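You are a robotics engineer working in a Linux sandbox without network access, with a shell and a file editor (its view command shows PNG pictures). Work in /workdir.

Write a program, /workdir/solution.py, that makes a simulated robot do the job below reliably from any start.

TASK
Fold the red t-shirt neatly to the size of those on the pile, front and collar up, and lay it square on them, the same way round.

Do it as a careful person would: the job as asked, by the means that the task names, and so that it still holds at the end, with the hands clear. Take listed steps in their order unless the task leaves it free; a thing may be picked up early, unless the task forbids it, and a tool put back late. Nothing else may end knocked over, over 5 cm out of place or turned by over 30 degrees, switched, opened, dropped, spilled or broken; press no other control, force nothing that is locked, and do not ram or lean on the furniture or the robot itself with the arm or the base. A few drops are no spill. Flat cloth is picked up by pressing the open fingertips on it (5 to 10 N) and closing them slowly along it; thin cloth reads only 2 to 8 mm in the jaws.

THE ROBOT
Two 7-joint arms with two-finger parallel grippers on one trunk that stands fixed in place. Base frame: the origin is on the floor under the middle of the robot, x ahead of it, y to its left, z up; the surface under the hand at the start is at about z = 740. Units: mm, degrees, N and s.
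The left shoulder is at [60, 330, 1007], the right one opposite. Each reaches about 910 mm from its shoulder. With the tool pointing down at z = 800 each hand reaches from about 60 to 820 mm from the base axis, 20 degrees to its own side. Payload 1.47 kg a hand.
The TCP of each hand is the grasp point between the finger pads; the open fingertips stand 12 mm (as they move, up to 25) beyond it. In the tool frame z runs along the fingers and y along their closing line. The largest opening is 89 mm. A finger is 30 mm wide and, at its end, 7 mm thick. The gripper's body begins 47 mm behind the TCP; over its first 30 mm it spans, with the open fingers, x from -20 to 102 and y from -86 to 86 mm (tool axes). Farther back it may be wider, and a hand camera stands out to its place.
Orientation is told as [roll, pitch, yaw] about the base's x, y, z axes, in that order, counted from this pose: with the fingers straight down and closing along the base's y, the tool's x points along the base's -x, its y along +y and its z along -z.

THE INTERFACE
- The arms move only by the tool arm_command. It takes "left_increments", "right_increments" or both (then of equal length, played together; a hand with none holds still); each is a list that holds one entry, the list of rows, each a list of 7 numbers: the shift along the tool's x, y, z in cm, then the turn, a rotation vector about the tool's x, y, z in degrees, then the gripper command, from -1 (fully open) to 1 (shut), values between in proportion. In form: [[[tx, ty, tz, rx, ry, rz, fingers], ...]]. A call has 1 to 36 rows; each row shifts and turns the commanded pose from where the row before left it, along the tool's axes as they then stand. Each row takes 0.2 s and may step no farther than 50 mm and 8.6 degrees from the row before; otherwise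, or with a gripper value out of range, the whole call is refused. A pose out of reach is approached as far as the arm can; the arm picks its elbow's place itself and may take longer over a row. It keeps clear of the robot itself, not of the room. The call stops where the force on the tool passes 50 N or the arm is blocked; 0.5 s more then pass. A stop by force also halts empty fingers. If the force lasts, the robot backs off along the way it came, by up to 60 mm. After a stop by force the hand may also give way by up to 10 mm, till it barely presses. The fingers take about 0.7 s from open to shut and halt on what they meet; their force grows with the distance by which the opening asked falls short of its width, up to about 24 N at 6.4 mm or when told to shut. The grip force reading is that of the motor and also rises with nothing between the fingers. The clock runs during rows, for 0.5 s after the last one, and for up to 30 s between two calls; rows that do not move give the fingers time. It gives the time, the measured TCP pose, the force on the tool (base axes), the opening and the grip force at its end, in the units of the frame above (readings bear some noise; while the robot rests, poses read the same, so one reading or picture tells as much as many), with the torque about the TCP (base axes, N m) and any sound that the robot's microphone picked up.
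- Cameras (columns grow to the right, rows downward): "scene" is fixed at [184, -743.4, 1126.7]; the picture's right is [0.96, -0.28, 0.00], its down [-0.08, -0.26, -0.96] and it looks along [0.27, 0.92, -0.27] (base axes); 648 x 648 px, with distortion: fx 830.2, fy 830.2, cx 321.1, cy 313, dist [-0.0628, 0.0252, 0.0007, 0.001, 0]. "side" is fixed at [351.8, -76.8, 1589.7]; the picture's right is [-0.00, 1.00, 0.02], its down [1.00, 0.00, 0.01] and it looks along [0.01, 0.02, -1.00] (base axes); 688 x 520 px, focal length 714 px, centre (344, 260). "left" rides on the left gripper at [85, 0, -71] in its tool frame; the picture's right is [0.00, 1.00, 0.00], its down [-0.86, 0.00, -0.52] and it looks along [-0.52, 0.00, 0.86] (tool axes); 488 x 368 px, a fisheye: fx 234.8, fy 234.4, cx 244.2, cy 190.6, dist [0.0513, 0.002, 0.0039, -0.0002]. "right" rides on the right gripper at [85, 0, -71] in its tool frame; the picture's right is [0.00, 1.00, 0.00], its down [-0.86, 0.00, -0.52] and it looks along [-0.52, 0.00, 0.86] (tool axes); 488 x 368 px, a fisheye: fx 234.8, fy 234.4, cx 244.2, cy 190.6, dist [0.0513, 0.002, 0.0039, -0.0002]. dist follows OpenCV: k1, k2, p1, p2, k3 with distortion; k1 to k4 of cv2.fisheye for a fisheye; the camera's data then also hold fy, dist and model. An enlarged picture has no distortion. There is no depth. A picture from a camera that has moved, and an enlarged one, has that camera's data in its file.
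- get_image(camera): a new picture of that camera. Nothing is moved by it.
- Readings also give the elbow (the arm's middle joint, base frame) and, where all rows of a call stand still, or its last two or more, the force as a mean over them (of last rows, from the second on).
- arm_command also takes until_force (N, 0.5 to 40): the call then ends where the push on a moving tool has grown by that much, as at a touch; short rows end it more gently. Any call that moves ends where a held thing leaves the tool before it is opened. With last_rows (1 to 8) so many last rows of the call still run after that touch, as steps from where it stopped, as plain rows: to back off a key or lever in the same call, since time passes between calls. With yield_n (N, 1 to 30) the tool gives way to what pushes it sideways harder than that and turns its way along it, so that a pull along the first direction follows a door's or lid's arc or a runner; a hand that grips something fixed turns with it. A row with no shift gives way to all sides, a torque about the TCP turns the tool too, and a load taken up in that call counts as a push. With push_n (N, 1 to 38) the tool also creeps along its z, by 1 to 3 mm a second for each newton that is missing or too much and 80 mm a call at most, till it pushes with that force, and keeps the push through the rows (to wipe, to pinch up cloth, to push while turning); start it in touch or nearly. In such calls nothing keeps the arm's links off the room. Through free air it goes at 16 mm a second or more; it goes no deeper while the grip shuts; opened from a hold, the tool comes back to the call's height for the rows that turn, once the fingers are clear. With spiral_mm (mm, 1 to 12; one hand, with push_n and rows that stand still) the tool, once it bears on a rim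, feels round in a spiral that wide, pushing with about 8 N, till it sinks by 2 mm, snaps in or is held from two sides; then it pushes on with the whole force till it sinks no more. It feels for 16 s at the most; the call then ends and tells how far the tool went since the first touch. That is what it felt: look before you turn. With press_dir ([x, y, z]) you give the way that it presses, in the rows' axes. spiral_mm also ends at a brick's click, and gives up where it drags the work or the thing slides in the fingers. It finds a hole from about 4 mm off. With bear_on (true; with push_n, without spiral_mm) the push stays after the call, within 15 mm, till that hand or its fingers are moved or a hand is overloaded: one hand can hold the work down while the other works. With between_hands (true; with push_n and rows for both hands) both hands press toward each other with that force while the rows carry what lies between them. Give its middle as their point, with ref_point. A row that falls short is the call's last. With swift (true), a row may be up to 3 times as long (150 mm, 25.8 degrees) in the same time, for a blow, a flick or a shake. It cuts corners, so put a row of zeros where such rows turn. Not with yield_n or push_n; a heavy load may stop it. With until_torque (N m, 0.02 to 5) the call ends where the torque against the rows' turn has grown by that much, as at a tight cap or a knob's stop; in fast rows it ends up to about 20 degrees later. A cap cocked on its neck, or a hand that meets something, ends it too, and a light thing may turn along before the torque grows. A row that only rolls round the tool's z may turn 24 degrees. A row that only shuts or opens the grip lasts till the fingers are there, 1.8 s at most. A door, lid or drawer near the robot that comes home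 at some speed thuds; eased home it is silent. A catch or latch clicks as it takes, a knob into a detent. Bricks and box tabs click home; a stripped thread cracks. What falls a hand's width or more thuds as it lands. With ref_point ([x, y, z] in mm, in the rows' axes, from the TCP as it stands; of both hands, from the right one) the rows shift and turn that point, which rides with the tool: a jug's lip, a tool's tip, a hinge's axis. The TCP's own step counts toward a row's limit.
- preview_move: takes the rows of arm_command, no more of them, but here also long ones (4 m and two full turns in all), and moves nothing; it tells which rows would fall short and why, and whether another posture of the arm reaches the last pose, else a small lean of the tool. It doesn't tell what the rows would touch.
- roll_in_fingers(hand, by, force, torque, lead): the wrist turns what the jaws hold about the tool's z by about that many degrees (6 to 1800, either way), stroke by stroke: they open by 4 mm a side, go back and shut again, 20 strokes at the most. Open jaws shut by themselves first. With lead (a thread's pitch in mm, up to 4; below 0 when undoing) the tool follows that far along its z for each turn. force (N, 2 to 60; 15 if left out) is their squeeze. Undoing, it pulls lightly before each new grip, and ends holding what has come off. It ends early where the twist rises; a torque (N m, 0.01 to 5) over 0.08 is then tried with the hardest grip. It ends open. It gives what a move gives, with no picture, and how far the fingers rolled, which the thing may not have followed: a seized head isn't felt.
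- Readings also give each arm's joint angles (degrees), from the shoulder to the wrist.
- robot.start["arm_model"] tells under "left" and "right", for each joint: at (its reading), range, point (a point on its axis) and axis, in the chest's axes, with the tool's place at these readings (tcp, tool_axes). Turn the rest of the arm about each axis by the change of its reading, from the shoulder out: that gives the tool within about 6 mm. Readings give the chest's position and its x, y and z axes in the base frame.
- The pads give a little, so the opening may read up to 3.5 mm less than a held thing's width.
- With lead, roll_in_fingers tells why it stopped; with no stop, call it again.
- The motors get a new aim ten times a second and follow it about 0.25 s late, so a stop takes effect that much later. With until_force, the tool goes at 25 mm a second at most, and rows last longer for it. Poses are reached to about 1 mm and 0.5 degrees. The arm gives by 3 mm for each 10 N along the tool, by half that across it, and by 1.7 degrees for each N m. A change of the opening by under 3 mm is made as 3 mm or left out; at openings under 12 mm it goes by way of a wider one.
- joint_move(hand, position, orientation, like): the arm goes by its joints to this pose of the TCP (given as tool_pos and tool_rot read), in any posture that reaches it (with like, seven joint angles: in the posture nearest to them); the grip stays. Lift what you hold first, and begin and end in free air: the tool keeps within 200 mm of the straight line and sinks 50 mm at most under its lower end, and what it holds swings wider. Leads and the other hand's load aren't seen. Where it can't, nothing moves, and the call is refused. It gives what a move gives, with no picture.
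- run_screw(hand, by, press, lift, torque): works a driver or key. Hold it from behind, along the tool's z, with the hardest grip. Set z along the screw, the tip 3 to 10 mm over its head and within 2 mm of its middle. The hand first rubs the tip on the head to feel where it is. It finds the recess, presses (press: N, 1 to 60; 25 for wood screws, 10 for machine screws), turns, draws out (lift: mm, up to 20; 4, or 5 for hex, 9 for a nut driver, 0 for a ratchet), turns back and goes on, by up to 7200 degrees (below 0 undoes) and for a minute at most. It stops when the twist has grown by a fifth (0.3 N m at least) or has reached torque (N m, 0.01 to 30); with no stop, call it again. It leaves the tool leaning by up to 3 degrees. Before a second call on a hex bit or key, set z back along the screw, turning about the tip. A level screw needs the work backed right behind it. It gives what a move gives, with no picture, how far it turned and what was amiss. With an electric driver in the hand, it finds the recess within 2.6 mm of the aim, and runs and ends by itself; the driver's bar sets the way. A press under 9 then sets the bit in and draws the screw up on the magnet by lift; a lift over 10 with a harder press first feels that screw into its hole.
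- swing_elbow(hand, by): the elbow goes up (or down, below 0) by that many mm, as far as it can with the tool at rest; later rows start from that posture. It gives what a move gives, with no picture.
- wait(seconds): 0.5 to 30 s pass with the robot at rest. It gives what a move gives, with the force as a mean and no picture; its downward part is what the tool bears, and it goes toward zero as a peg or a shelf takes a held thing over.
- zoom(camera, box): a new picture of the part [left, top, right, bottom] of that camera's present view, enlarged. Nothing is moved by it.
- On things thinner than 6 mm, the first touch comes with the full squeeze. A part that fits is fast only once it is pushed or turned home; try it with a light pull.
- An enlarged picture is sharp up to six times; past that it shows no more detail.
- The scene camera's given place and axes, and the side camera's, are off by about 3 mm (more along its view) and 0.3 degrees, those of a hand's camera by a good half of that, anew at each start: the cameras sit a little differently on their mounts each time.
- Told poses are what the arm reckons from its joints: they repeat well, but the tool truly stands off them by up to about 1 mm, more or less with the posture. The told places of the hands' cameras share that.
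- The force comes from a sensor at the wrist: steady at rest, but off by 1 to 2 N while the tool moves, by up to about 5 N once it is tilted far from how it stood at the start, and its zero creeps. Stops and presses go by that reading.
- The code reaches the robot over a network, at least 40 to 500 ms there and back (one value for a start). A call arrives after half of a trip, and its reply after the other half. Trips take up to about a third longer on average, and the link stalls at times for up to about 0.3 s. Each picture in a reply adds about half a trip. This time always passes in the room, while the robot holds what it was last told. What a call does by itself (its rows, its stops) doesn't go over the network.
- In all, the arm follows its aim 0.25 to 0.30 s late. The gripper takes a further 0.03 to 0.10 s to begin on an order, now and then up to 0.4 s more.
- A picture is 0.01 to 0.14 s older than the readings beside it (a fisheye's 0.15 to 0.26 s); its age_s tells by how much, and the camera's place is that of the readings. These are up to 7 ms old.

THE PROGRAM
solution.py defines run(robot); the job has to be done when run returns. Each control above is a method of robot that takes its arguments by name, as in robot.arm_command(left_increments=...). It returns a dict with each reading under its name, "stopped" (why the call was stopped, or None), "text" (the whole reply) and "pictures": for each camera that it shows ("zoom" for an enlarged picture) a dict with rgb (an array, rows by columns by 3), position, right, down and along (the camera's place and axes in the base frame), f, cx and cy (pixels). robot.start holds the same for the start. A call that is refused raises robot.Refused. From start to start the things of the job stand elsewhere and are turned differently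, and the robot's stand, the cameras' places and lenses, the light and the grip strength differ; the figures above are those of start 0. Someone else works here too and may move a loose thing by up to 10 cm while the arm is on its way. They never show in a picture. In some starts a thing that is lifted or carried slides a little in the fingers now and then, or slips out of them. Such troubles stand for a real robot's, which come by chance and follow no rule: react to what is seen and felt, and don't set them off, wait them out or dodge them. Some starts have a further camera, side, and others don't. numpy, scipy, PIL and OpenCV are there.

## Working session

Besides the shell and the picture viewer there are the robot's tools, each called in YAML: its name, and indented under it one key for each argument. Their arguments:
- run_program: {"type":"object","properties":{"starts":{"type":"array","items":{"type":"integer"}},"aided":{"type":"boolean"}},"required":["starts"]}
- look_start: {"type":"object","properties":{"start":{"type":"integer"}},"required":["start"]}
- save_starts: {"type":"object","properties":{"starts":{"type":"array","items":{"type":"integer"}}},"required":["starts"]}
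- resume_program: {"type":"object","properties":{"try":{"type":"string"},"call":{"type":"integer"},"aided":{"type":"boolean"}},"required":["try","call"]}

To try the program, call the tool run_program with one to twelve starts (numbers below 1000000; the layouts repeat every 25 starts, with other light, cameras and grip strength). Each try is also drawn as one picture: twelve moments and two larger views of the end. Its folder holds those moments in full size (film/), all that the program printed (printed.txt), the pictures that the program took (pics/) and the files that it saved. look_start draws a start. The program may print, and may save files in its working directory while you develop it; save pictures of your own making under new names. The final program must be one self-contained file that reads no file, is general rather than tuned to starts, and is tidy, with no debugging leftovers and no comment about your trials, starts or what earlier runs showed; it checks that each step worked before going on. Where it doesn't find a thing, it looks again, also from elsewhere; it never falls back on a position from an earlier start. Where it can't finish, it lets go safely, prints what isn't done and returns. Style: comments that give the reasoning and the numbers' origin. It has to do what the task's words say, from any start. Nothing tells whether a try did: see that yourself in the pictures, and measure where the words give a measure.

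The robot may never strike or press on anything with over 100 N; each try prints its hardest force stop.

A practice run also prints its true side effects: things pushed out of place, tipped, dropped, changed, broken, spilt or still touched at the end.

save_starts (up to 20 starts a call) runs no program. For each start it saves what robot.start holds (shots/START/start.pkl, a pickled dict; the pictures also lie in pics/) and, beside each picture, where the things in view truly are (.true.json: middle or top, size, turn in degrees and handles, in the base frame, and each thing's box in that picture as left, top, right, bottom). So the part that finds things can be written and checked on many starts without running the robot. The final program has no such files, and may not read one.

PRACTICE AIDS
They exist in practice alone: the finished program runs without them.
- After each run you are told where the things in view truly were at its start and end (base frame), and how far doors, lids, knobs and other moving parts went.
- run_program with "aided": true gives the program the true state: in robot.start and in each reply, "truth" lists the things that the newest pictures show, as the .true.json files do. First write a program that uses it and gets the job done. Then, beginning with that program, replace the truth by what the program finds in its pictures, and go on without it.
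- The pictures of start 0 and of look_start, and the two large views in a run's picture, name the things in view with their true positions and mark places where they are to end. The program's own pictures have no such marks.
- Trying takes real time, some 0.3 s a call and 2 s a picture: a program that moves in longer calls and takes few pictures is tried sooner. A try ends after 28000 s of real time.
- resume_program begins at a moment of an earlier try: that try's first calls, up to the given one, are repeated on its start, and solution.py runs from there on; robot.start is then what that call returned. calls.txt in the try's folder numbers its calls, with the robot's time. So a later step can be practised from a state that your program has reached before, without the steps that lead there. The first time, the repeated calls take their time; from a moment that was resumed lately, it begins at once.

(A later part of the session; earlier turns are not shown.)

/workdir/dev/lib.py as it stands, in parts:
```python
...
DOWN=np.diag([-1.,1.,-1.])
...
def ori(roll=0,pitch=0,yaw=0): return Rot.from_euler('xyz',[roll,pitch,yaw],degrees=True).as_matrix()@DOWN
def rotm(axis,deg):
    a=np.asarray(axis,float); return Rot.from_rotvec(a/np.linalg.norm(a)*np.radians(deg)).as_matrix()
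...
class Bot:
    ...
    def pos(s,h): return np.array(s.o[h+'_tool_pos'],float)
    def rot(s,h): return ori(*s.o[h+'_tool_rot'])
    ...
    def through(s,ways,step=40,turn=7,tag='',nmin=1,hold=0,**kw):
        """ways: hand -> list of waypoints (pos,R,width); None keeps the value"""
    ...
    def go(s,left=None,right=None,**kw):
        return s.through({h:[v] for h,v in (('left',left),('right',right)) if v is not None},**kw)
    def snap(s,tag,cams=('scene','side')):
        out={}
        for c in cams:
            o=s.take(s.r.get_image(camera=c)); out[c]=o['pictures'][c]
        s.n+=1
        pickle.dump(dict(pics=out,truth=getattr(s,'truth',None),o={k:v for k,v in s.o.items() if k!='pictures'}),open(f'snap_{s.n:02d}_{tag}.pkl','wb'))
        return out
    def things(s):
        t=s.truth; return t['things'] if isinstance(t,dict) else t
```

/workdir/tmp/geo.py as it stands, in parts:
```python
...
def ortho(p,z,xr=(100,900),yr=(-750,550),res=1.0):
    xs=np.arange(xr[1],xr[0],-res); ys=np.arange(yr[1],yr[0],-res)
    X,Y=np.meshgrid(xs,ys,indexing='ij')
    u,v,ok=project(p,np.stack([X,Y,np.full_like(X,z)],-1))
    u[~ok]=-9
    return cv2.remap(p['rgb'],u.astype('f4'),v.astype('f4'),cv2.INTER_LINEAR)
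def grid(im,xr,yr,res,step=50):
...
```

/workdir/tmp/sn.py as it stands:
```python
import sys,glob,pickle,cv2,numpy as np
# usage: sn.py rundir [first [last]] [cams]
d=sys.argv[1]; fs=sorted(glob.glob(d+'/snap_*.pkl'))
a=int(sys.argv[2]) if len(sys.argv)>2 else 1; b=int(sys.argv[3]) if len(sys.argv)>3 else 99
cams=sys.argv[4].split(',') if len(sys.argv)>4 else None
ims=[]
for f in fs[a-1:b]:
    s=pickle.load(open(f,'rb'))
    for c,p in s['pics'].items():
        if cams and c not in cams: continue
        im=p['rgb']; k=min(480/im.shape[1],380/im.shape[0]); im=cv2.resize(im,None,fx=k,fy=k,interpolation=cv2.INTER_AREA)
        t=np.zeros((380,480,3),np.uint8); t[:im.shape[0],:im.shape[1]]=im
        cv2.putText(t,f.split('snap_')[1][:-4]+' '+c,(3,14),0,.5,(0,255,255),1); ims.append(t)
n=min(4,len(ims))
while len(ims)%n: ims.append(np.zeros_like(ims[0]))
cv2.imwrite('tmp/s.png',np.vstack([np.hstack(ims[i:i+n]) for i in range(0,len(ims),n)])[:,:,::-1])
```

View /workdir/tmp/s.png

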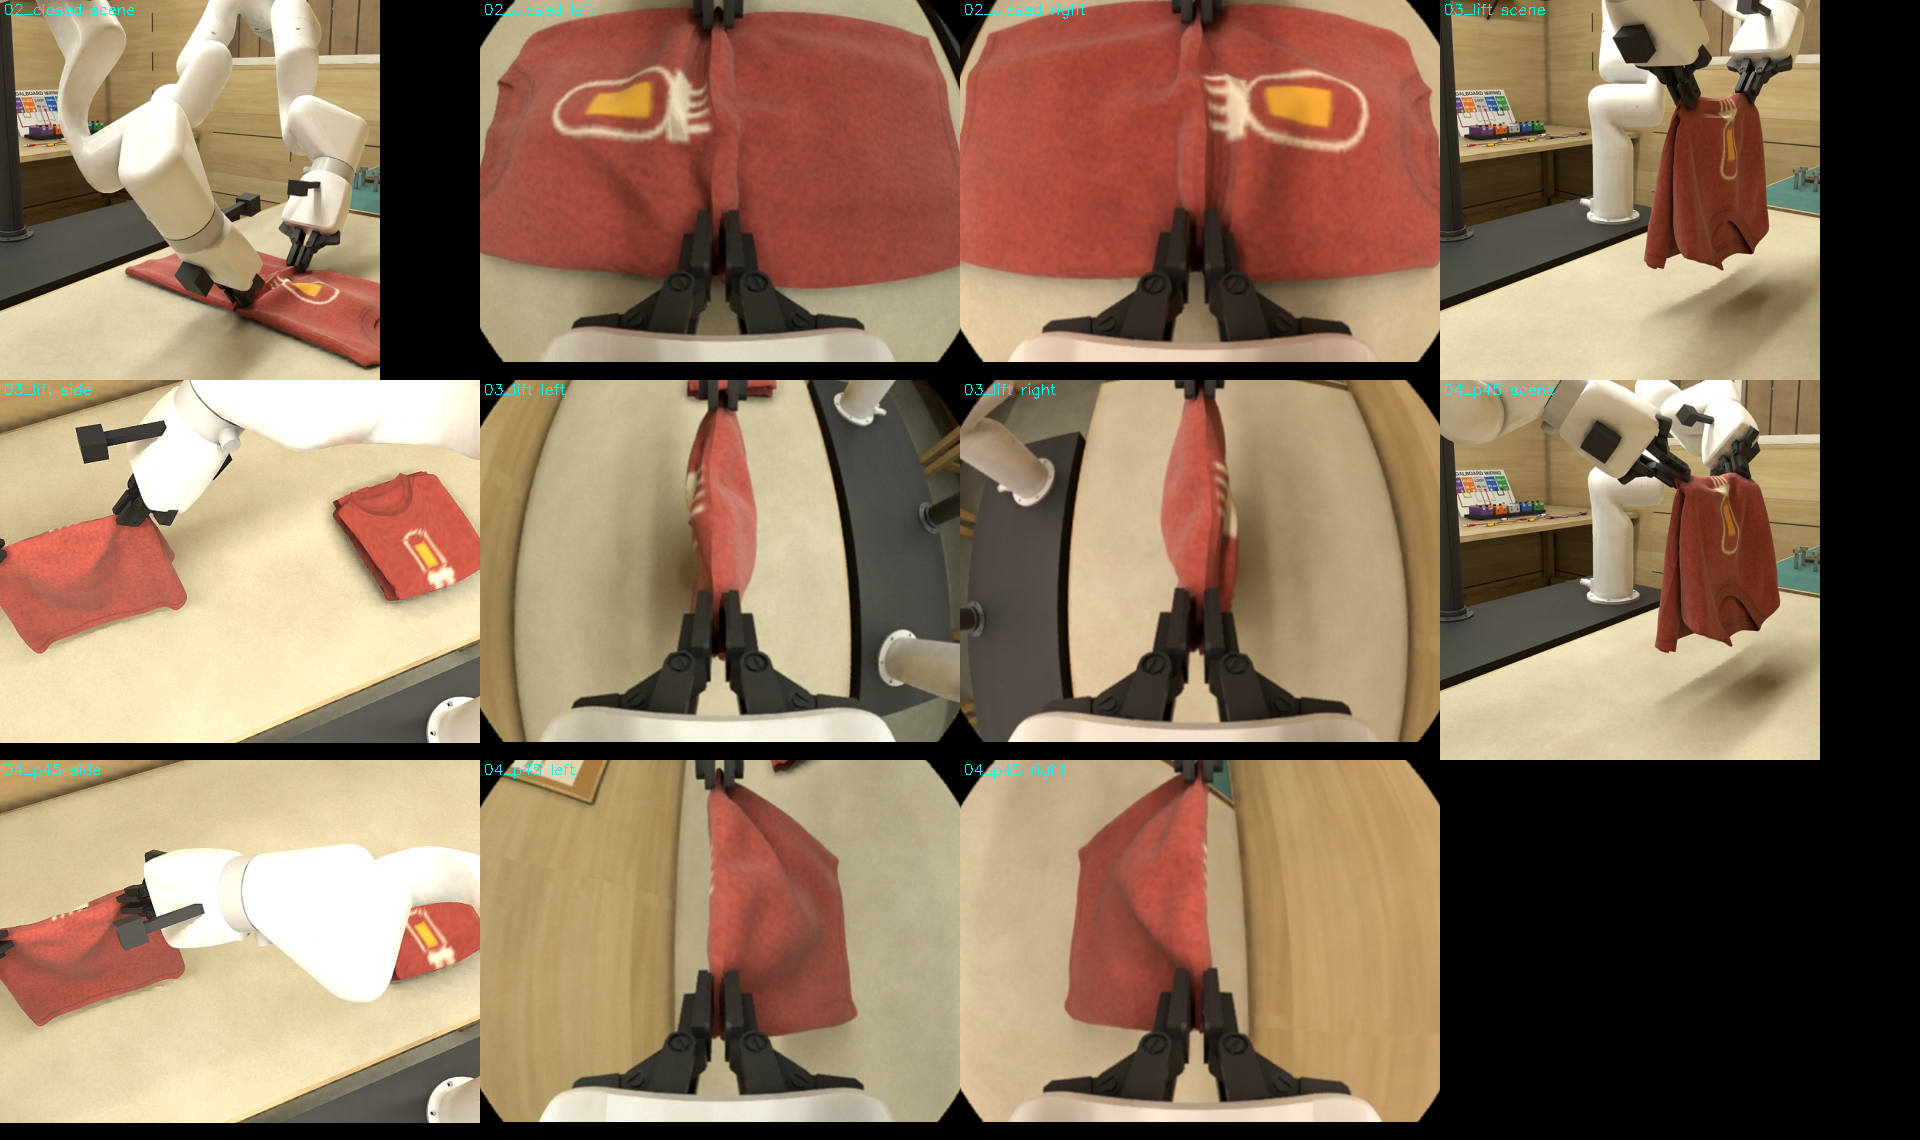

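```bash
cd /workdir && cat > dev/e5.py <<'E'
SG={'left':1,'right':-1}
def hold(h,mid,yaw,half,t,p):
    s=SG[h]; R=rotm([0,0,1],yaw)@rotm([0,1,0],-p)@rotm([1,0,0],-s*t)@rotm([0,0,1],90*s)@DOWN
    c=np.array(mid,float)+rotm([0,0,1],yaw)@[0,s*half,0]
    return c-R@[-15,0,24],R
def run(robot):
    b=Bot(robot)
    yaw=1.; t=40; half=86
    def W(mid,w,p=0,yaw=yaw,half=half): return {h:(*hold(h,mid,yaw,half,t,p),w) for h in H}
    def thr(ws,**kw): return b.through({h:[w[h] for w in ws] for h in H},**kw)
    c=np.array([407.,-423]); u=np.array([np.cos(np.radians(yaw)),np.sin(np.radians(yaw))])
    def Q(a,z,p=45,w=0,**k): return W([*(c+a*u),781+z],w,p,**k)
    thr([Q(150,250)],step=40,hold=2,tag='over')
    b.snap('over',('side','right')); print(b.truth)
    thr([Q(150,222),Q(120,195),Q(60,150),Q(0,100)],step=20,tag='lay1')
    b.snap('lay1',('side','right')); print(b.truth)
    thr([Q(-60,50),Q(-102,14)],step=20,hold=1,tag='lay2')
    b.snap('lay2',('side','left','right')); print(b.truth)
    b.go(left=(None,None,30),right=(None,None,30),nmin=2,hold=1,tag='open')
    b.through({h:[(b.pos(h)-50*b.rot(h)[:,2],None,None)] for h in H},step=20,tag='back')
    b.through({'left':[(b.pos('left')+[0,60,120],None,None),([420,-120,1020],ori(yaw=30),60)],'right':[(b.pos('right')+[0,0,120],None,None),([400,-430,1020],ori(),60)]},hold=2,tag='away')
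    b.snap('end',('side','left','right')); print(b.truth)
E
cat dev/lib.py dev/e5.py > solution.py
```

```text
(no output)
```

resume_program:
  try: "006_start2"
  call: 73
  aided: true

```text
start 2: the program ran to its end; ended at 123 s after 16 calls; force stops 0; side effects: none; picture: runs/007_start2/film.png
truly, at the start (base frame, mm): red t-shirt middle [464.0, 27.0, 742.0], its own corners (two of the hem, then the upper outer ends) [[210.0, 218.0, 742.0], [199.0, -147.0, 743.0], [582.0, -252.0, 743.0], [600.0, 297.0, 743.0]], the middle of its top edge [688.0, 20.0, 742.0], 100% lying open; folded red t-shirt middle [404.0, -424.0, 771.0], turned -88.0 degrees; folded red t-shirt middle [413.0, -420.0, 750.0], turned -91.0 degrees
truly, at the end (base frame, mm): red t-shirt middle [407.0, -422.0, 791.0], its own corners (two of the hem, then the upper outer ends) [[521.0, -324.0, 787.0], [527.0, -521.0, 787.0], [466.0, -422.0, 797.0], [469.0, -405.0, 786.0]], the middle of its top edge [525.0, -430.0, 790.0], 31% lying open; folded red t-shirt middle [404.0, -424.0, 771.0], turned -88.0 degrees; folded red t-shirt middle [413.0, -420.0, 750.0], turned -91.0 degrees
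t=112.8 real=118 stop=None
     left [281.9, -336.2, 814.8] [-52.7, 27.3, 60.2] F [0.7, 0.2, 0.6] w 6.3 12.8 q [112.6, 57.4, -38.8, 106.6, 30.2, -20.7, -36.9]
     right [287.0, -515.4, 815.2] [52.6, 27.2, -58.2] F [0.7, -0.1, -0.2] w 6.9 9.5 q [18.2, -79.8, -102.8, 147.3, -34.4, 61.7, -147.9]
[{'name': 'red t-shirt', 'centre': [407.0, -422.0, 791.0], 'corners': [[295.0, -324.0, 805.0], [299.0, -522.0, 801.0], [517.0, -545.0, 772.0], [511.0, -301.0, 766.0]], 'top_z': 815.0, 'own_corners': [[521.0, -324.0, 787.0], [526.0, -521.0, 787.0], [466.0, -422.0, 797.0], [468.0, -405.0, 786.0]], 'lies_open': 0.31, 'neck': [524.0, -430.0, 790.0]}, {'name': 'folded red t-shirt', 'centre': [404.0, -424.0, 771.0], 'size': [215.0, 244.0, 21.0], 'yaw': -88.0, 'tilt': 0, 'foot_top_z': [761.0, 781.0]}, {'name': 'folded red t-shirt', 'centre': [413.0, -420.0, 750.0], 'size': [215.0, 244.0, 21.0], 'yaw': -91.0, 'tilt': 0, 'foot_top_z': [738.0, 762.0]}]
[open] t=115.6 real=147 stop=None
     left [281.7, -336.4, 814.7] [-52.7, 27.3, 60.2] F [0.4, 0.2, 0.5] w 30.4 0.2 q [112.6, 57.4, -38.7, 106.5, 30.2, -20.6, -36.9]
     right [286.9, -515.5, 815.1] [52.6, 27.0, -58.6] F [0.2, -0.4, -0.1] w 29.7 0.0 q [17.9, -79.8, -102.8, 147.6, -34.6, 61.3, -147.9]
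[back] t=117.2 real=157 stop=None
     left [254.3, -304.1, 841.4] [-52.6, 27.3, 60.1] F [0.4, 0.2, -0.1] w 30.4 0.1 q [120.3, 50.4, -41.8, 116.8, 32.4, -22.1, -38.5]
     right [259.7, -547.7, 842.2] [52.5, 27.0, -58.6] F [0.3, 0.0, -0.3] w 29.7 0.1 q [15.0, -79.5, -97.4, 142.5, -29.9, 69.6, -149.7]
[away] t=122.3 real=161 stop=None
     left [419.6, -120.2, 1021.0] [-0.1, -0.3, 30.2] F [0.2, 0.1, 0.0] w 60.4 0.0 q [92.8, 29.6, -56.4, 81.6, 24.3, 81.5, -113.4]
     right [400.1, -430.8, 1019.8] [-0.1, 0.1, 0.0] F [0.3, -0.5, -0.1] w 60.7 0.0 q [56.8, -48.7, -52.6, 128.7, -36.8, 86.8, -161.6]
[{'name': 'red t-shirt', 'centre': [407.0, -422.0, 791.0], 'corners': [[294.0, -323.0, 805.0], [292.0, -521.0, 798.0], [517.0, -545.0, 772.0], [512.0, -301.0, 765.0]], 'top_z': 816.0, 'own_corners': [[521.0, -324.0, 787.0], [527.0, -521.0, 787.0], [466.0, -422.0, 797.0], [469.0, -405.0, 786.0]], 'lies_open': 0.31, 'neck': [525.0, -430.0, 790.0]}, {'name': 'folded red t-shirt', 'centre': [404.0, -424.0, 771.0], 'size': [215.0, 244.0, 21.0], 'yaw': -88.0, 'tilt': 0, 'foot_top_z': [761.0, 781.0]}, {'name': 'folded red t-shirt', 'centre': [413.0, -420.0, 750.0], 'size': [215.0, 244.0, 21.0], 'yaw': -91.0, 'tilt': 0, 'foot_top_z': [738.0, 762.0]}]
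```

```bash
cd /workdir; python3 tmp/sn.py runs/007_start2; head -14 runs/007_start2/printed.txt | cut -c1-420
```

```text
[over] t=105.5 real=38 stop=None
     left [536.4, -330.0, 1050.4] [-52.4, 27.2, 60.4] F [0.1, 0.0, 0.1] w 6.3 12.7 q [66.8, 39.9, -16.3, 77.2, 10.4, 7.4, -55.9]
     right [539.0, -510.5, 1052.4] [52.5, 26.7, -58.2] F [0.4, -0.2, -0.7] w 6.9 10.0 q [66.1, -69.4, -78.4, 115.8, -18.7, 55.3, -119.5]
[{'name': 'red t-shirt', 'centre': [565.0, -420.0, 929.0], 'corners': [[525.0, -303.0, 814.0], [536.0, -538.0, 812.0], [615.0, -546.0, 849.0], [604.0, -307.0, 851.0]], 'top_z': 1045.0, 'own_corners': [[553.0, -336.0, 802.0], [556.0, -524.0, 807.0], [572.0, -426.0, 868.0], [563.0, -405.0, 866.0]], 'lies_open': 0.11, 'neck': [597.0, -430.0, 814.0]}, {'name': 'folded red t-shirt', 'centre': [404.0, -424.0, 771.0], 'size
[lay1] t=109.6 real=80 stop=None
     left [387.5, -332.7, 900.2] [-52.5, 26.7, 60.4] F [0.4, 0.6, 0.8] w 6.3 12.4 q [95.6, 45.4, -33.5, 102.8, 17.4, -14.9, -43.2]
     right [388.9, -512.0, 900.8] [52.6, 27.2, -58.2] F [0.3, -0.2, -0.4] w 6.9 9.7 q [36.2, -79.2, -90.3, 141.8, -27.6, 54.9, -133.7]
[{'name': 'red t-shirt', 'centre': [469.0, -420.0, 810.0], 'corners': [[404.0, -315.0, 857.0], [402.0, -519.0, 887.0], [545.0, -549.0, 756.0], [543.0, -290.0, 757.0]], 'top_z': 894.0, 'own_corners': [[546.0, -329.0, 742.0], [540.0, -523.0, 742.0], [519.0, -422.0, 788.0], [512.0, -404.0, 786.0]], 'lies_open': 0.24, 'neck': [565.0, -430.0, 742.0]}, {'name': 'folded red t-shirt', 'centre': [404.0, -424.0, 771.0], 'size'
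[lay2] t=112.8 real=118 stop=None
     left [281.9, -336.2, 814.8] [-52.7, 27.3, 60.2] F [0.7, 0.2, 0.6] w 6.3 12.8 q [112.6, 57.4, -38.8, 106.6, 30.2, -20.7, -36.9]
     right [287.0, -515.4, 815.2] [52.6, 27.2, -58.2] F [0.7, -0.1, -0.2] w 6.9 9.5 q [18.2, -79.8, -102.8, 147.3, -34.4, 61.7, -147.9]
[{'name': 'red t-shirt', 'centre': [407.0, -422.0, 791.0], 'corners': [[295.0, -324.0, 805.0], [299.0, -522.0, 801.0], [517.0, -545.0, 772.0], [511.0, -301.0, 766.0]], 'top_z': 815.0, 'own_corners': [[521.0, -324.0, 787.0], [526.0, -521.0, 787.0], [466.0, -422.0, 797.0], [468.0, -405.0, 786.0]], 'lies_open': 0.31, 'neck': [524.0, -430.0, 790.0]}, {'name': 'folded red t-shirt', 'centre': [404.0, -424.0, 771.0], 'size'
[open] t=115.6 real=147 stop=None
     left [281.7, -336.4, 814.7] [-52.7, 27.3, 60.2] F [0.4, 0.2, 0.5] w 30.4 0.2 q [112.6, 57.4, -38.7, 106.5, 30.2, -20.6, -36.9]
```

View /workdir/tmp/s.png

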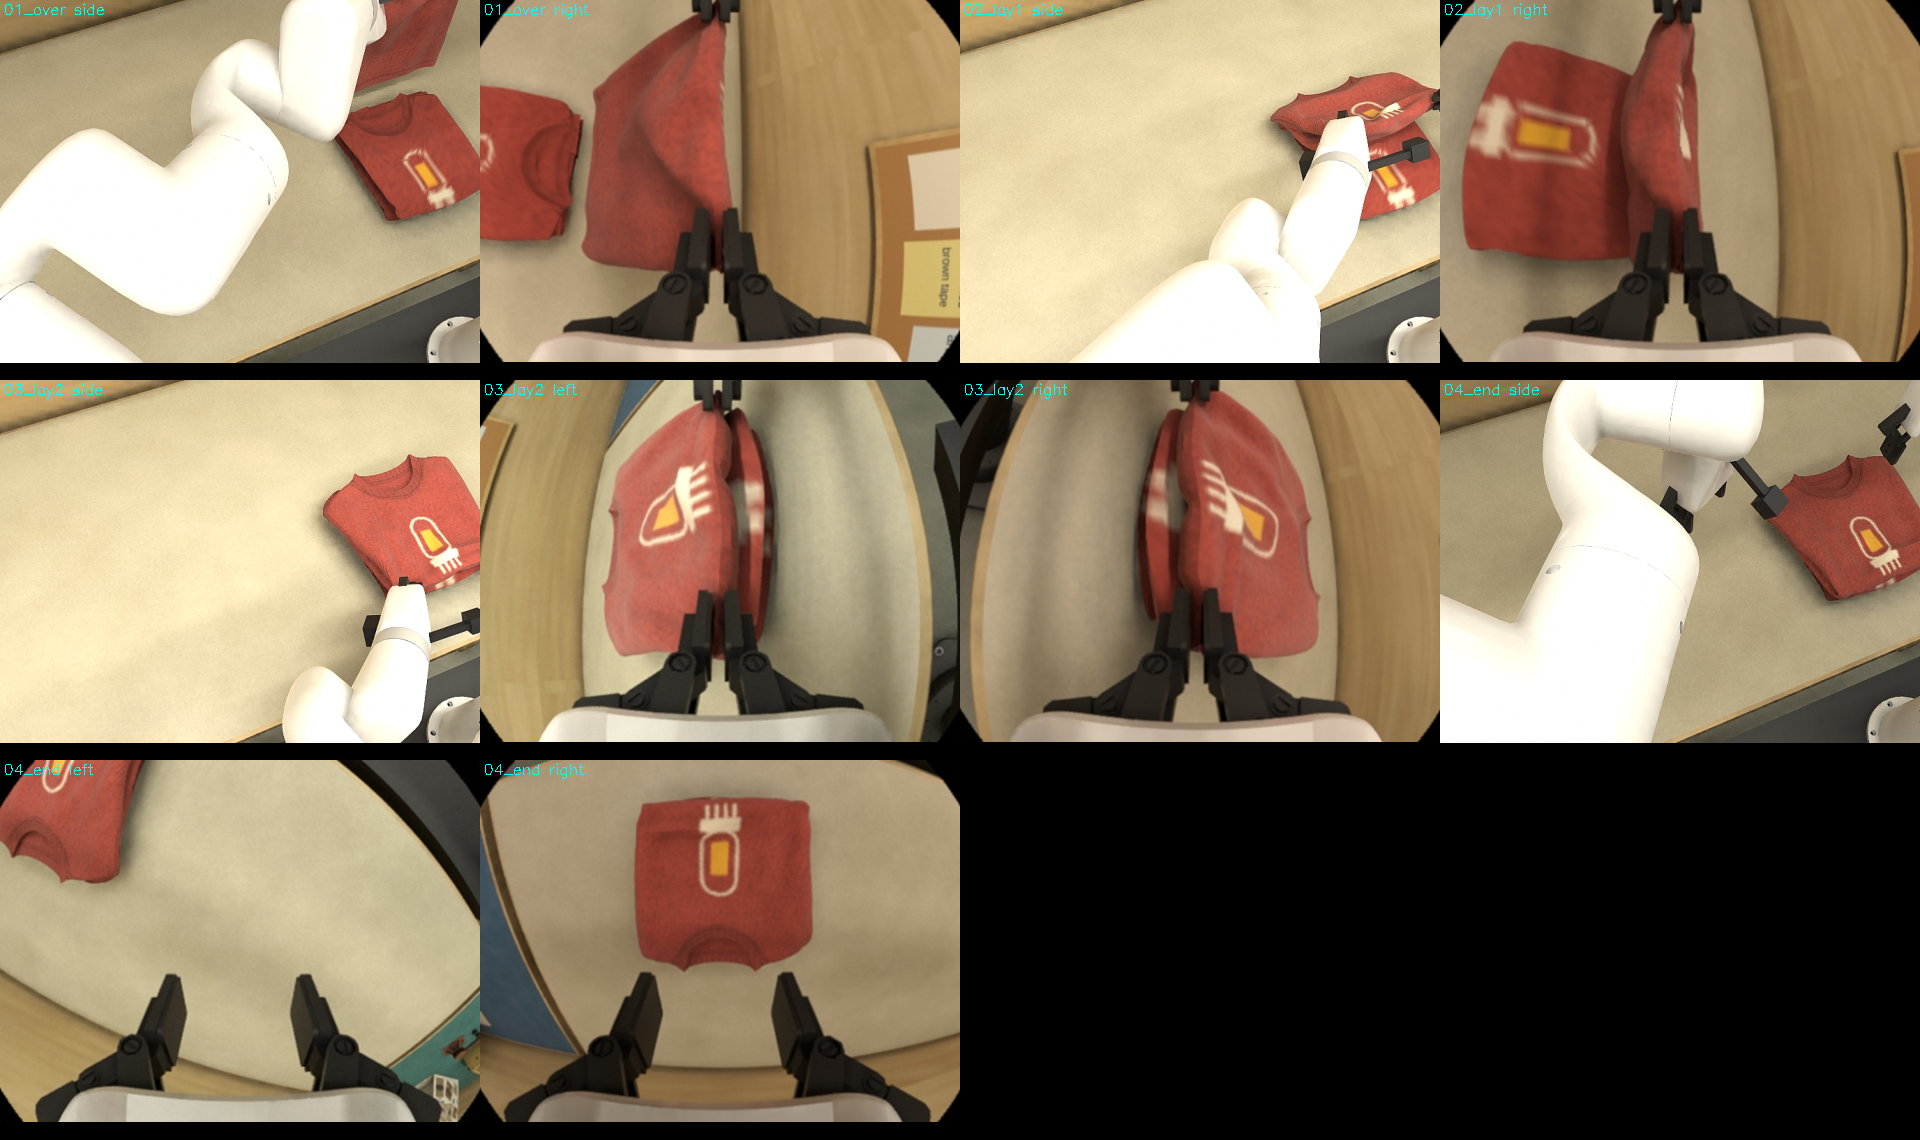

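View /workdir/runs/007_start2/film.png

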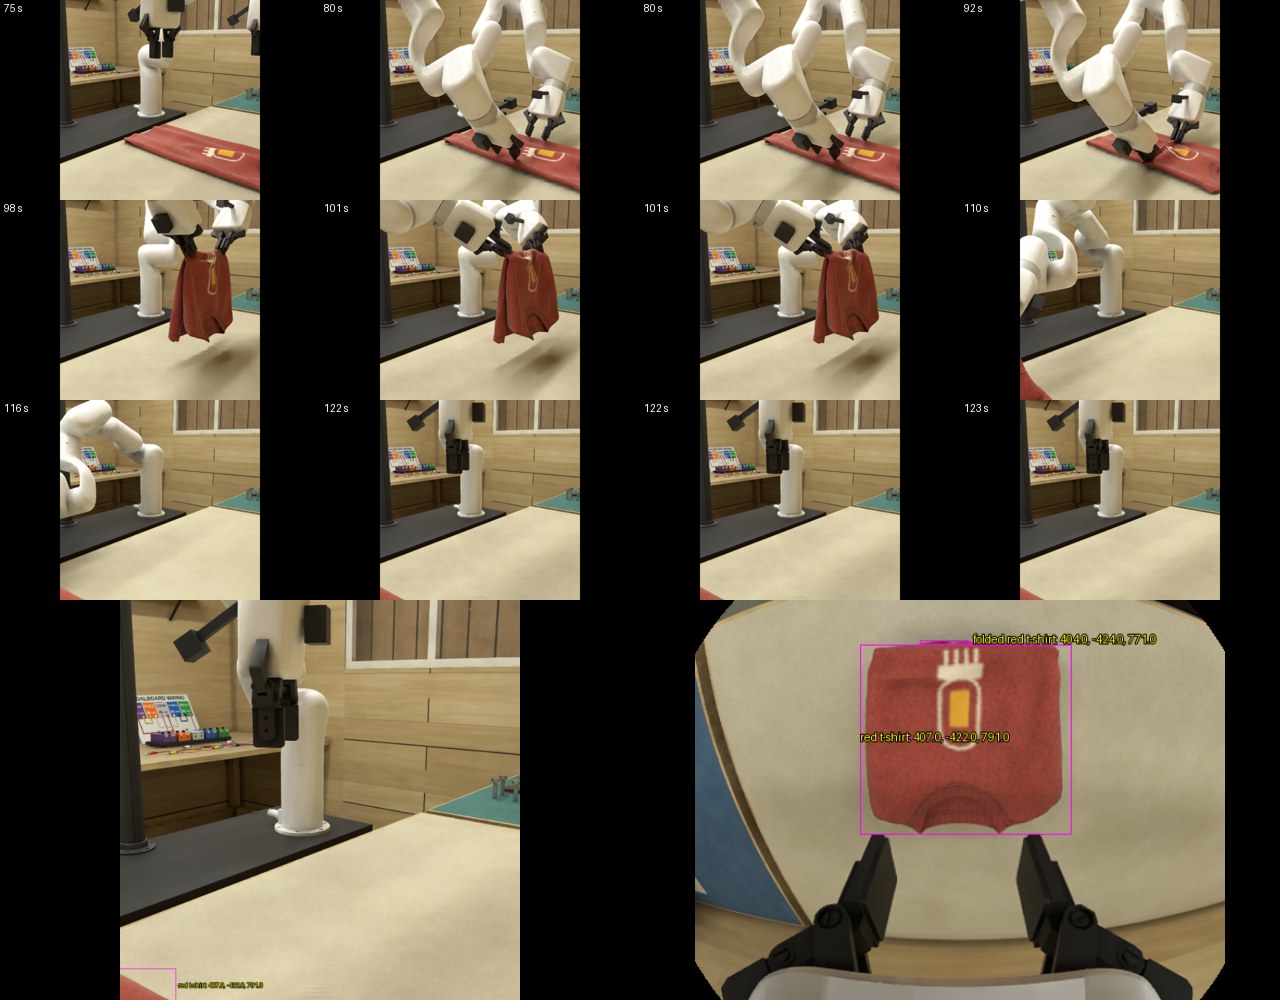

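```bash
cd /workdir && cat > tmp/oo.py <<'E'
import sys; sys.path.insert(0,'tmp')
from geo import *; import pickle
# oo.py file cams z x0 x1 y0 y1 res
s=pickle.load(open(sys.argv[1],'rb')); z,x0,x1,y0,y1,res=map(float,sys.argv[3:9])
pics=s.get('pics') or s['pictures']
ims=[grid(ortho(pics[c],z,(x0,x1),(y0,y1),res),(x0,x1),(y0,y1),res) for c in sys.argv[2].split(',')]
cv2.imwrite('tmp/o.png',np.hstack(ims)[:,:,::-1])
E
python3 tmp/oo.py runs/007_start2/snap_04_end.pkl right,side,left 790 250 580 -580 -260 0.55
```

```text
(no output)
```

View /workdir/tmp/o.png

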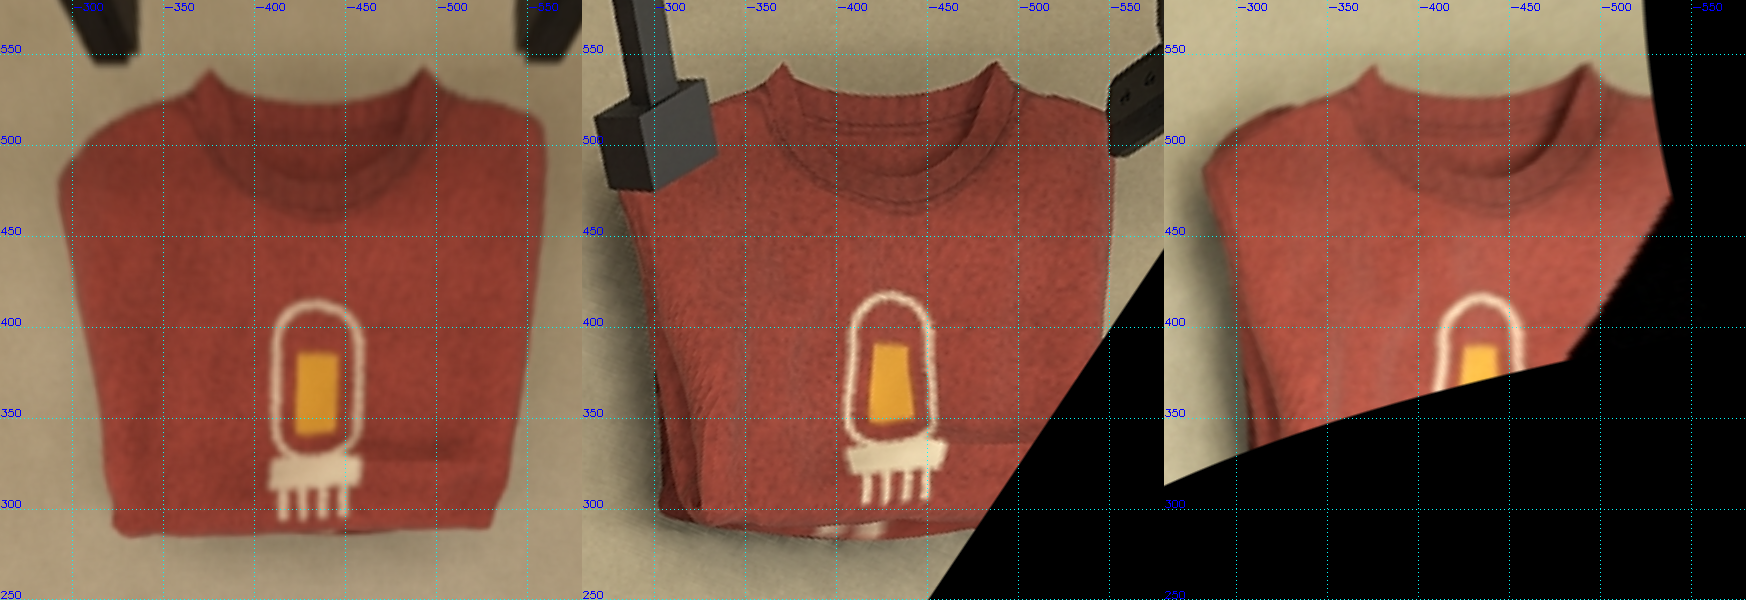

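```bash
cd /workdir && cat > dev/e6.py <<'E'
SG={'left':1,'right':-1}
def hold(h,mid,yaw,half,t,p):
    s=SG[h]; R=rotm([0,0,1],yaw)@rotm([0,1,0],-p)@rotm([1,0,0],-s*t)@rotm([0,0,1],90*s)@DOWN
    c=np.array(mid,float)+rotm([0,0,1],yaw)@[0,s*half,0]
    return c-R@[-15,0,24],R
def tr(b): print('   TRUTH',[{k:t[k] for k in ('corners','own_corners','neck','top_z')} for t in b.things() if t['name']=='red t-shirt'])
def run(robot):
    b=Bot(robot)
    yaw=-1.6; t=40; half=60
    def W(mid,w,p=0,yaw=yaw,half=half,t=t): return {h:(*hold(h,mid,yaw,half,t,p),w) for h in H}
    def thr(ws,**kw): return b.through({h:[w[h] for w in ws] for h in H},**kw)
    m=[450,117]
    thr([W([*m,900],50,half=130),W([*m,790],50),W([*m,750],50)],hold=2,tag='over')
    b.go(left=(None,None,0),right=(None,None,0),nmin=4,hold=0,push_n=7,press_dir=[-np.sin(np.radians(t)),0,np.cos(np.radians(t))],tag='close')
    b.snap('closed',('left','right'))
    thr([W([*m,1000],0,half=half+1)],step=30,hold=2,tag='lift')
    b.snap('lift',('scene','side')); tr(b)
    thr([W([*m,1000],0,0,half=half+1,t=25)],hold=3,tag='t25')
    b.snap('t25',('scene','side')); tr(b)
    thr([W([*m,1000],0,0,half=half+1,t=55)],hold=3,tag='t55')
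    b.snap('t55',('scene','side')); tr(b)
E
cat dev/lib.py dev/e6.py > solution.py
```

```text
(no output)
```

resume_program:
  try: "005_start2"
  call: 56
  aided: true

```text
start 2: the program ran to its end; ended at 99 s after 13 calls; force stops 0; side effects: shop tee is still touched; picture: runs/008_start2/film.png
truly, at the start (base frame, mm): red t-shirt middle [464.0, 27.0, 742.0], its own corners (two of the hem, then the upper outer ends) [[210.0, 218.0, 742.0], [199.0, -147.0, 743.0], [582.0, -252.0, 743.0], [600.0, 297.0, 743.0]], the middle of its top edge [688.0, 20.0, 742.0], 100% lying open; folded red t-shirt middle [404.0, -424.0, 771.0], turned -88.0 degrees; folded red t-shirt middle [413.0, -420.0, 750.0], turned -91.0 degrees
truly, at the end (base frame, mm): red t-shirt middle [450.0, 115.0, 896.0], its own corners (two of the hem, then the upper outer ends) [[457.0, 183.0, 768.0], [429.0, 43.0, 768.0], [464.0, 113.0, 837.0], [456.0, 135.0, 842.0]], the middle of its top edge [496.0, 97.0, 782.0], 10% lying open
[over] t=80.2 real=13 stop=None
     left [451.9, 181.0, 777.5] [-0.2, 39.9, 88.5] F [0.1, -0.1, 0.2] w 48.8 0.0 q [-58.3, 31.2, 63.4, 142.9, 30.5, 24.9, -118.2]
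     right [449.7, 52.4, 777.3] [0.2, 39.9, -91.5] F [-0.3, -0.4, 0.1] w 50.5 0.0 q [84.3, 37.4, -51.2, 123.8, 99.9, 52.9, -125.5]
[close] t=88.2 real=107 stop=None
     left [453.4, 181.1, 771.7] [0.0, 39.8, 88.5] F [0.9, -0.3, 6.0] w 7.3 14.3 q [-56.7, 32.3, 61.7, 142.2, 29.5, 24.4, -117.9]
     right [450.5, 53.1, 772.5] [0.6, 40.2, -91.1] F [0.4, 0.2, 6.9] w 4.3 27.9 q [83.4, 38.0, -50.2, 123.4, 100.9, 53.0, -126.7]
[lift] t=91.9 real=145 stop=None
     left [450.0, 182.1, 1025.8] [0.1, 40.1, 88.6] F [0.3, 0.1, -0.3] w 7.3 13.7 q [-117.3, 27.3, 126.6, 131.7, 20.8, 59.6, -90.0]
     right [447.7, 53.1, 1023.8] [-0.4, 39.5, -91.9] F [-0.1, -0.5, -0.3] w 4.3 28.0 q [108.4, -8.1, -70.1, 121.8, 35.9, 40.7, -74.9]
   TRUTH [{'corners': [[406.0, 219.0, 803.0], [400.0, 2.0, 780.0], [501.0, 1.0, 806.0], [493.0, 216.0, 791.0]], 'own_corners': [[446.0, 202.0, 767.0], [429.0, 12.0, 770.0], [465.0, 113.0, 834.0], [440.0, 121.0, 843.0]], 'neck': [477.0, 106.0, 775.0], 'top_z': 1018.0}]
[t25] t=94.7 real=168 stop=None
     left [452.6, 176.9, 1027.9] [0.1, 25.9, 88.8] F [0.5, 4.7, 0.4] w 7.3 13.8 q [-119.3, 22.8, 134.6, 127.3, 10.0, 62.4, -78.7]
     right [450.2, 57.7, 1028.2] [0.0, 25.9, -92.0] F [-0.5, -4.9, -1.0] w 4.3 27.7 q [106.1, 4.1, -69.6, 111.4, 29.8, 53.8, -65.9]
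   TRUTH [{'corners': [[408.0, 231.0, 788.0], [405.0, -4.0, 790.0], [500.0, -4.0, 814.0], [489.0, 230.0, 817.0]], 'own_corners': [[445.0, 224.0, 772.0], [428.0, 0.0, 780.0], [457.0, 102.0, 833.0], [444.0, 128.0, 844.0]], 'neck': [478.0, 106.0, 782.0], 'top_z': 1025.0}]
[t55] t=97.8 real=196 stop=None
     left [451.0, 186.6, 1025.8] [-0.1, 54.0, 87.9] F [0.1, 0.2, -0.2] w 7.3 13.4 q [-112.0, 31.0, 115.9, 133.8, 30.7, 59.8, -101.2]
     right [447.0, 46.8, 1025.8] [-0.3, 54.2, -91.5] F [-0.1, -0.4, -0.6] w 4.3 27.9 q [113.9, -22.9, -74.4, 129.5, 44.3, 29.3, -89.0]
   TRUTH [{'corners': [[393.0, 41.0, 777.0], [491.0, 8.0, 800.0], [493.0, 198.0, 792.0], [420.0, 206.0, 824.0]], 'own_corners': [[456.0, 182.0, 768.0], [429.0, 43.0, 768.0], [464.0, 113.0, 838.0], [456.0, 135.0, 842.0]], 'neck': [496.0, 97.0, 782.0], 'top_z': 1017.0}]
```

```bash
cd /workdir; python3 - <<'E'
import pickle,cv2,numpy as np,glob
ims=[]
for f in ['runs/006_start2/snap_03_lift.pkl']+sorted(glob.glob('runs/008_start2/snap_0[234]*')):
    s=pickle.load(open(f,'rb')); a=s['pics']['scene']['rgb'][100:560,280:648]; b=s['pics']['side']['rgb'][100:520,0:368]
    ims.append(cv2.resize(np.vstack([a,b]),None,fx=1.3,fy=1.3,interpolation=cv2.INTER_CUBIC))
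cv2.imwrite('tmp/s.png',np.hstack(ims)[:,:,::-1])
E
```

```text
(no output)
```

View /workdir/tmp/s.png

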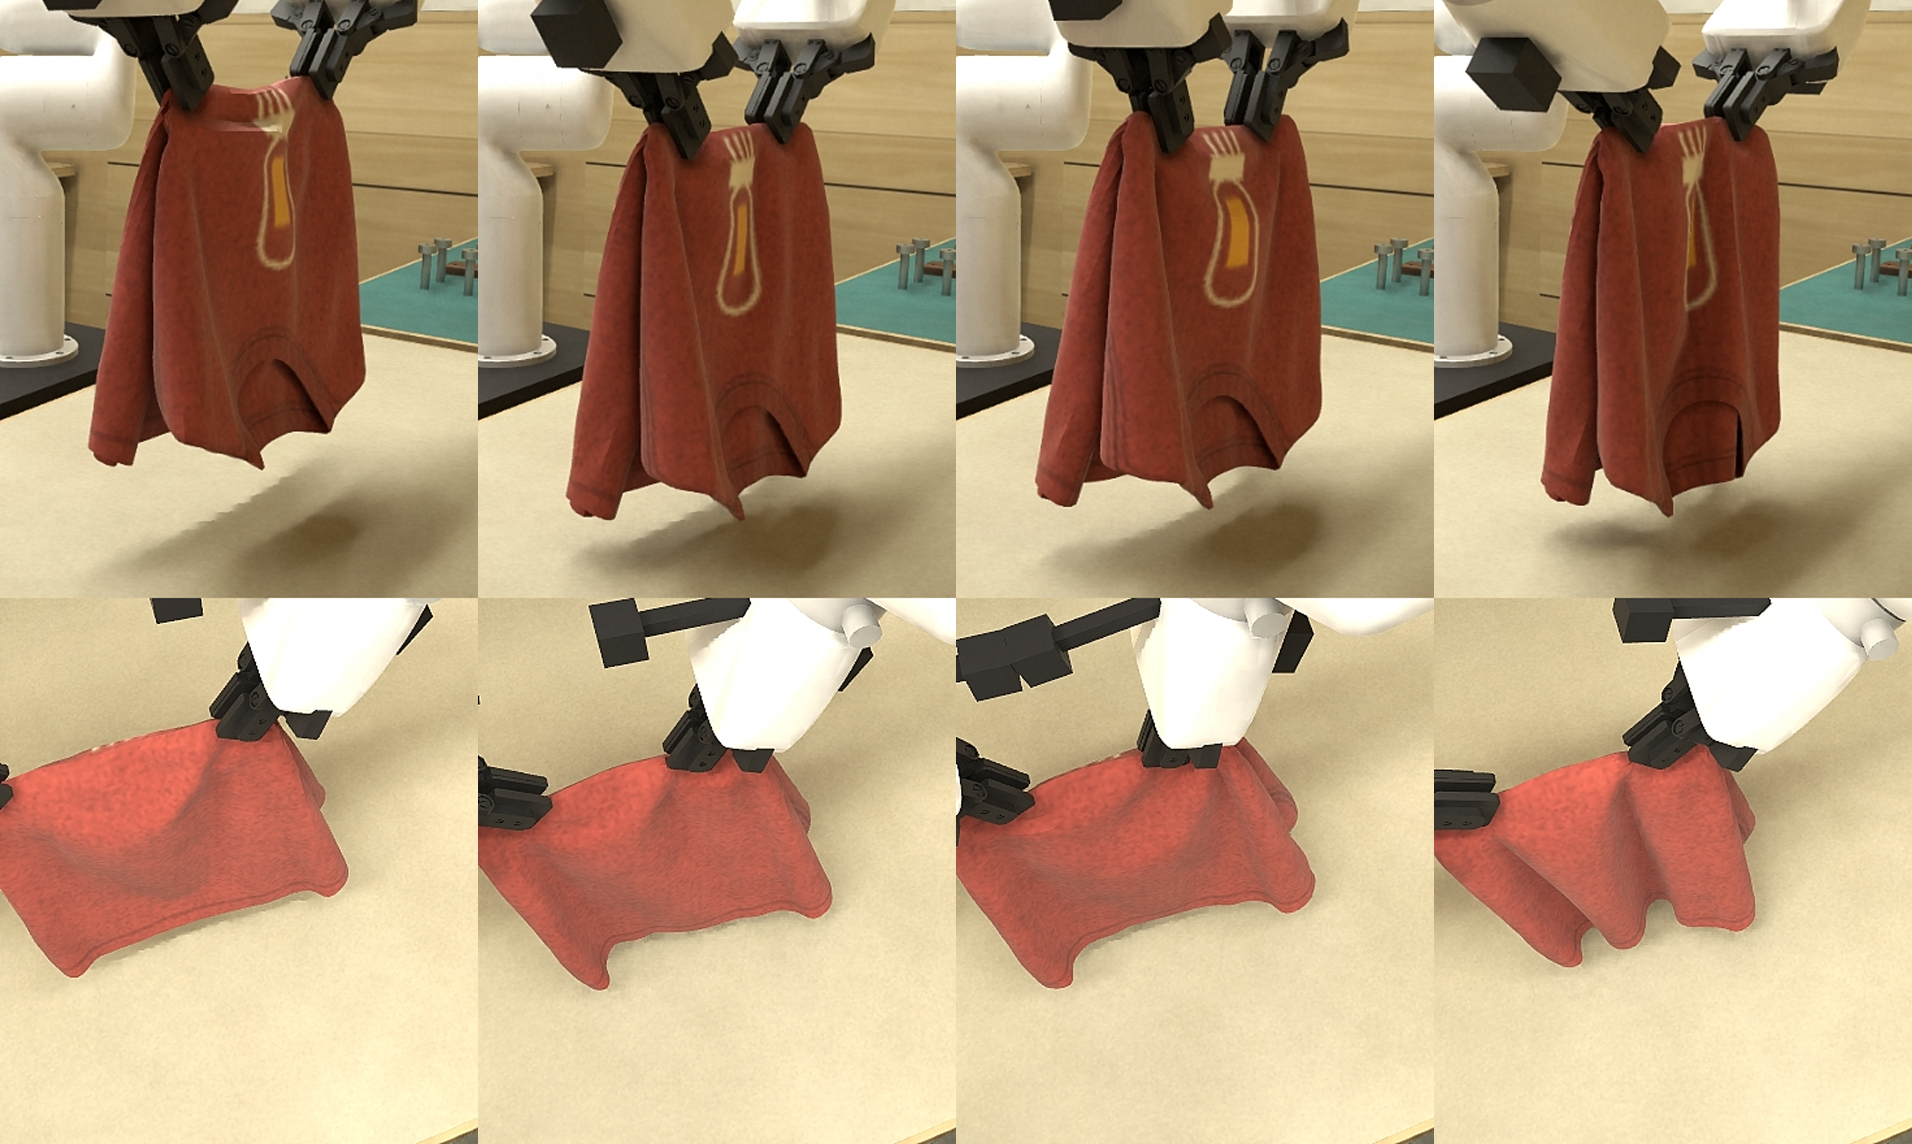

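```bash
cd /workdir && cat >> dev/lib.py <<'E'
SG={'left':1,'right':-1}
Z=np.array([0,0,1.])
def hold(h,mid,yaw,half,t,p):
    s=SG[h]; R=rotm([0,0,1],yaw)@rotm([0,1,0],-p)@rotm([1,0,0],-s*t)@rotm([0,0,1],90*s)@DOWN
    c=np.array(mid,float)+rotm([0,0,1],yaw)@[0,s*half,0]
    return c-R@[-15*np.sign(t),0,24],R
def shirt(b): return [t for t in b.things() if t['name']=='red t-shirt'][0]
def tr(b): print('   TRUTH',[{k:t[k] for k in ('corners','own_corners','neck','top_z')} for t in b.things() if t['name']=='red t-shirt'])
def unit(a): return np.array([np.cos(np.radians(a)),np.sin(np.radians(a))])
def thr(b,ws,**kw): return b.through({h:[w[h] for w in ws] for h in ws[0]},**kw)
def close(b,d=None,hands=H,**kw):
    if d is not None: kw['press_dir']=[float(v) for v in d]
    return b.through({h:[(None,None,0)] for h in hands},nmin=4,push_n=7,tag='close',**kw)
def lookpose(b,y=40,x=450):
    b.go(left=([x,y+170,1080],ori(yaw=90),40),right=([x,y-170,1080],ori(yaw=-90),40),hold=2,tag='look')
E
cat > dev/e7.py <<'E'
def run(robot):
    b=Bot(robot)
    oc=np.array(shirt(b)['own_corners'])[:,:2]; hem=(oc[0]+oc[1])/2; v=oc[0]-oc[1]; yaw=np.degrees(np.arctan2(-v[0],v[1]))
    t=20; half=155
    def W(mid,w,p=0,yaw=yaw,half=half): return {h:(*hold(h,mid,yaw,half,t,p),w) for h in H}
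    m=hem+unit(yaw)*26
    thr(b,[W([*m,860],32),W([*m,750],32)],hold=2,tag='over')
    close(b,[-np.sin(np.radians(t)),0,np.cos(np.radians(t))])
    b.snap('closed',('left','right'))
    yc=40
    thr(b,[W([m[0]+20,m[1],800],0,half=157),W([300,yc,1050],0,yaw=0,half=157),W([225,yc,1215],0,yaw=0,half=157)],step=40,hold=3,tag='lift')
    b.snap('top',('scene','side')); tr(b)
    thr(b,[W([x,yc,740+z],0,yaw=0,half=157) for x,z in [(240,450),(330,385),(450,275),(580,140),(660,50),(690,6)]],step=30,hold=1,tag='lay')
    b.go(left=(None,None,30),right=(None,None,30),nmin=2,hold=1,tag='open')
    thr(b,[W([705,yc,800],30,yaw=0)],tag='up')
    lookpose(b)
    b.snap('look',('scene','side','left','right')); tr(b)
E
cat dev/lib.py dev/e7.py > solution.py
```

```text
(no output)
```

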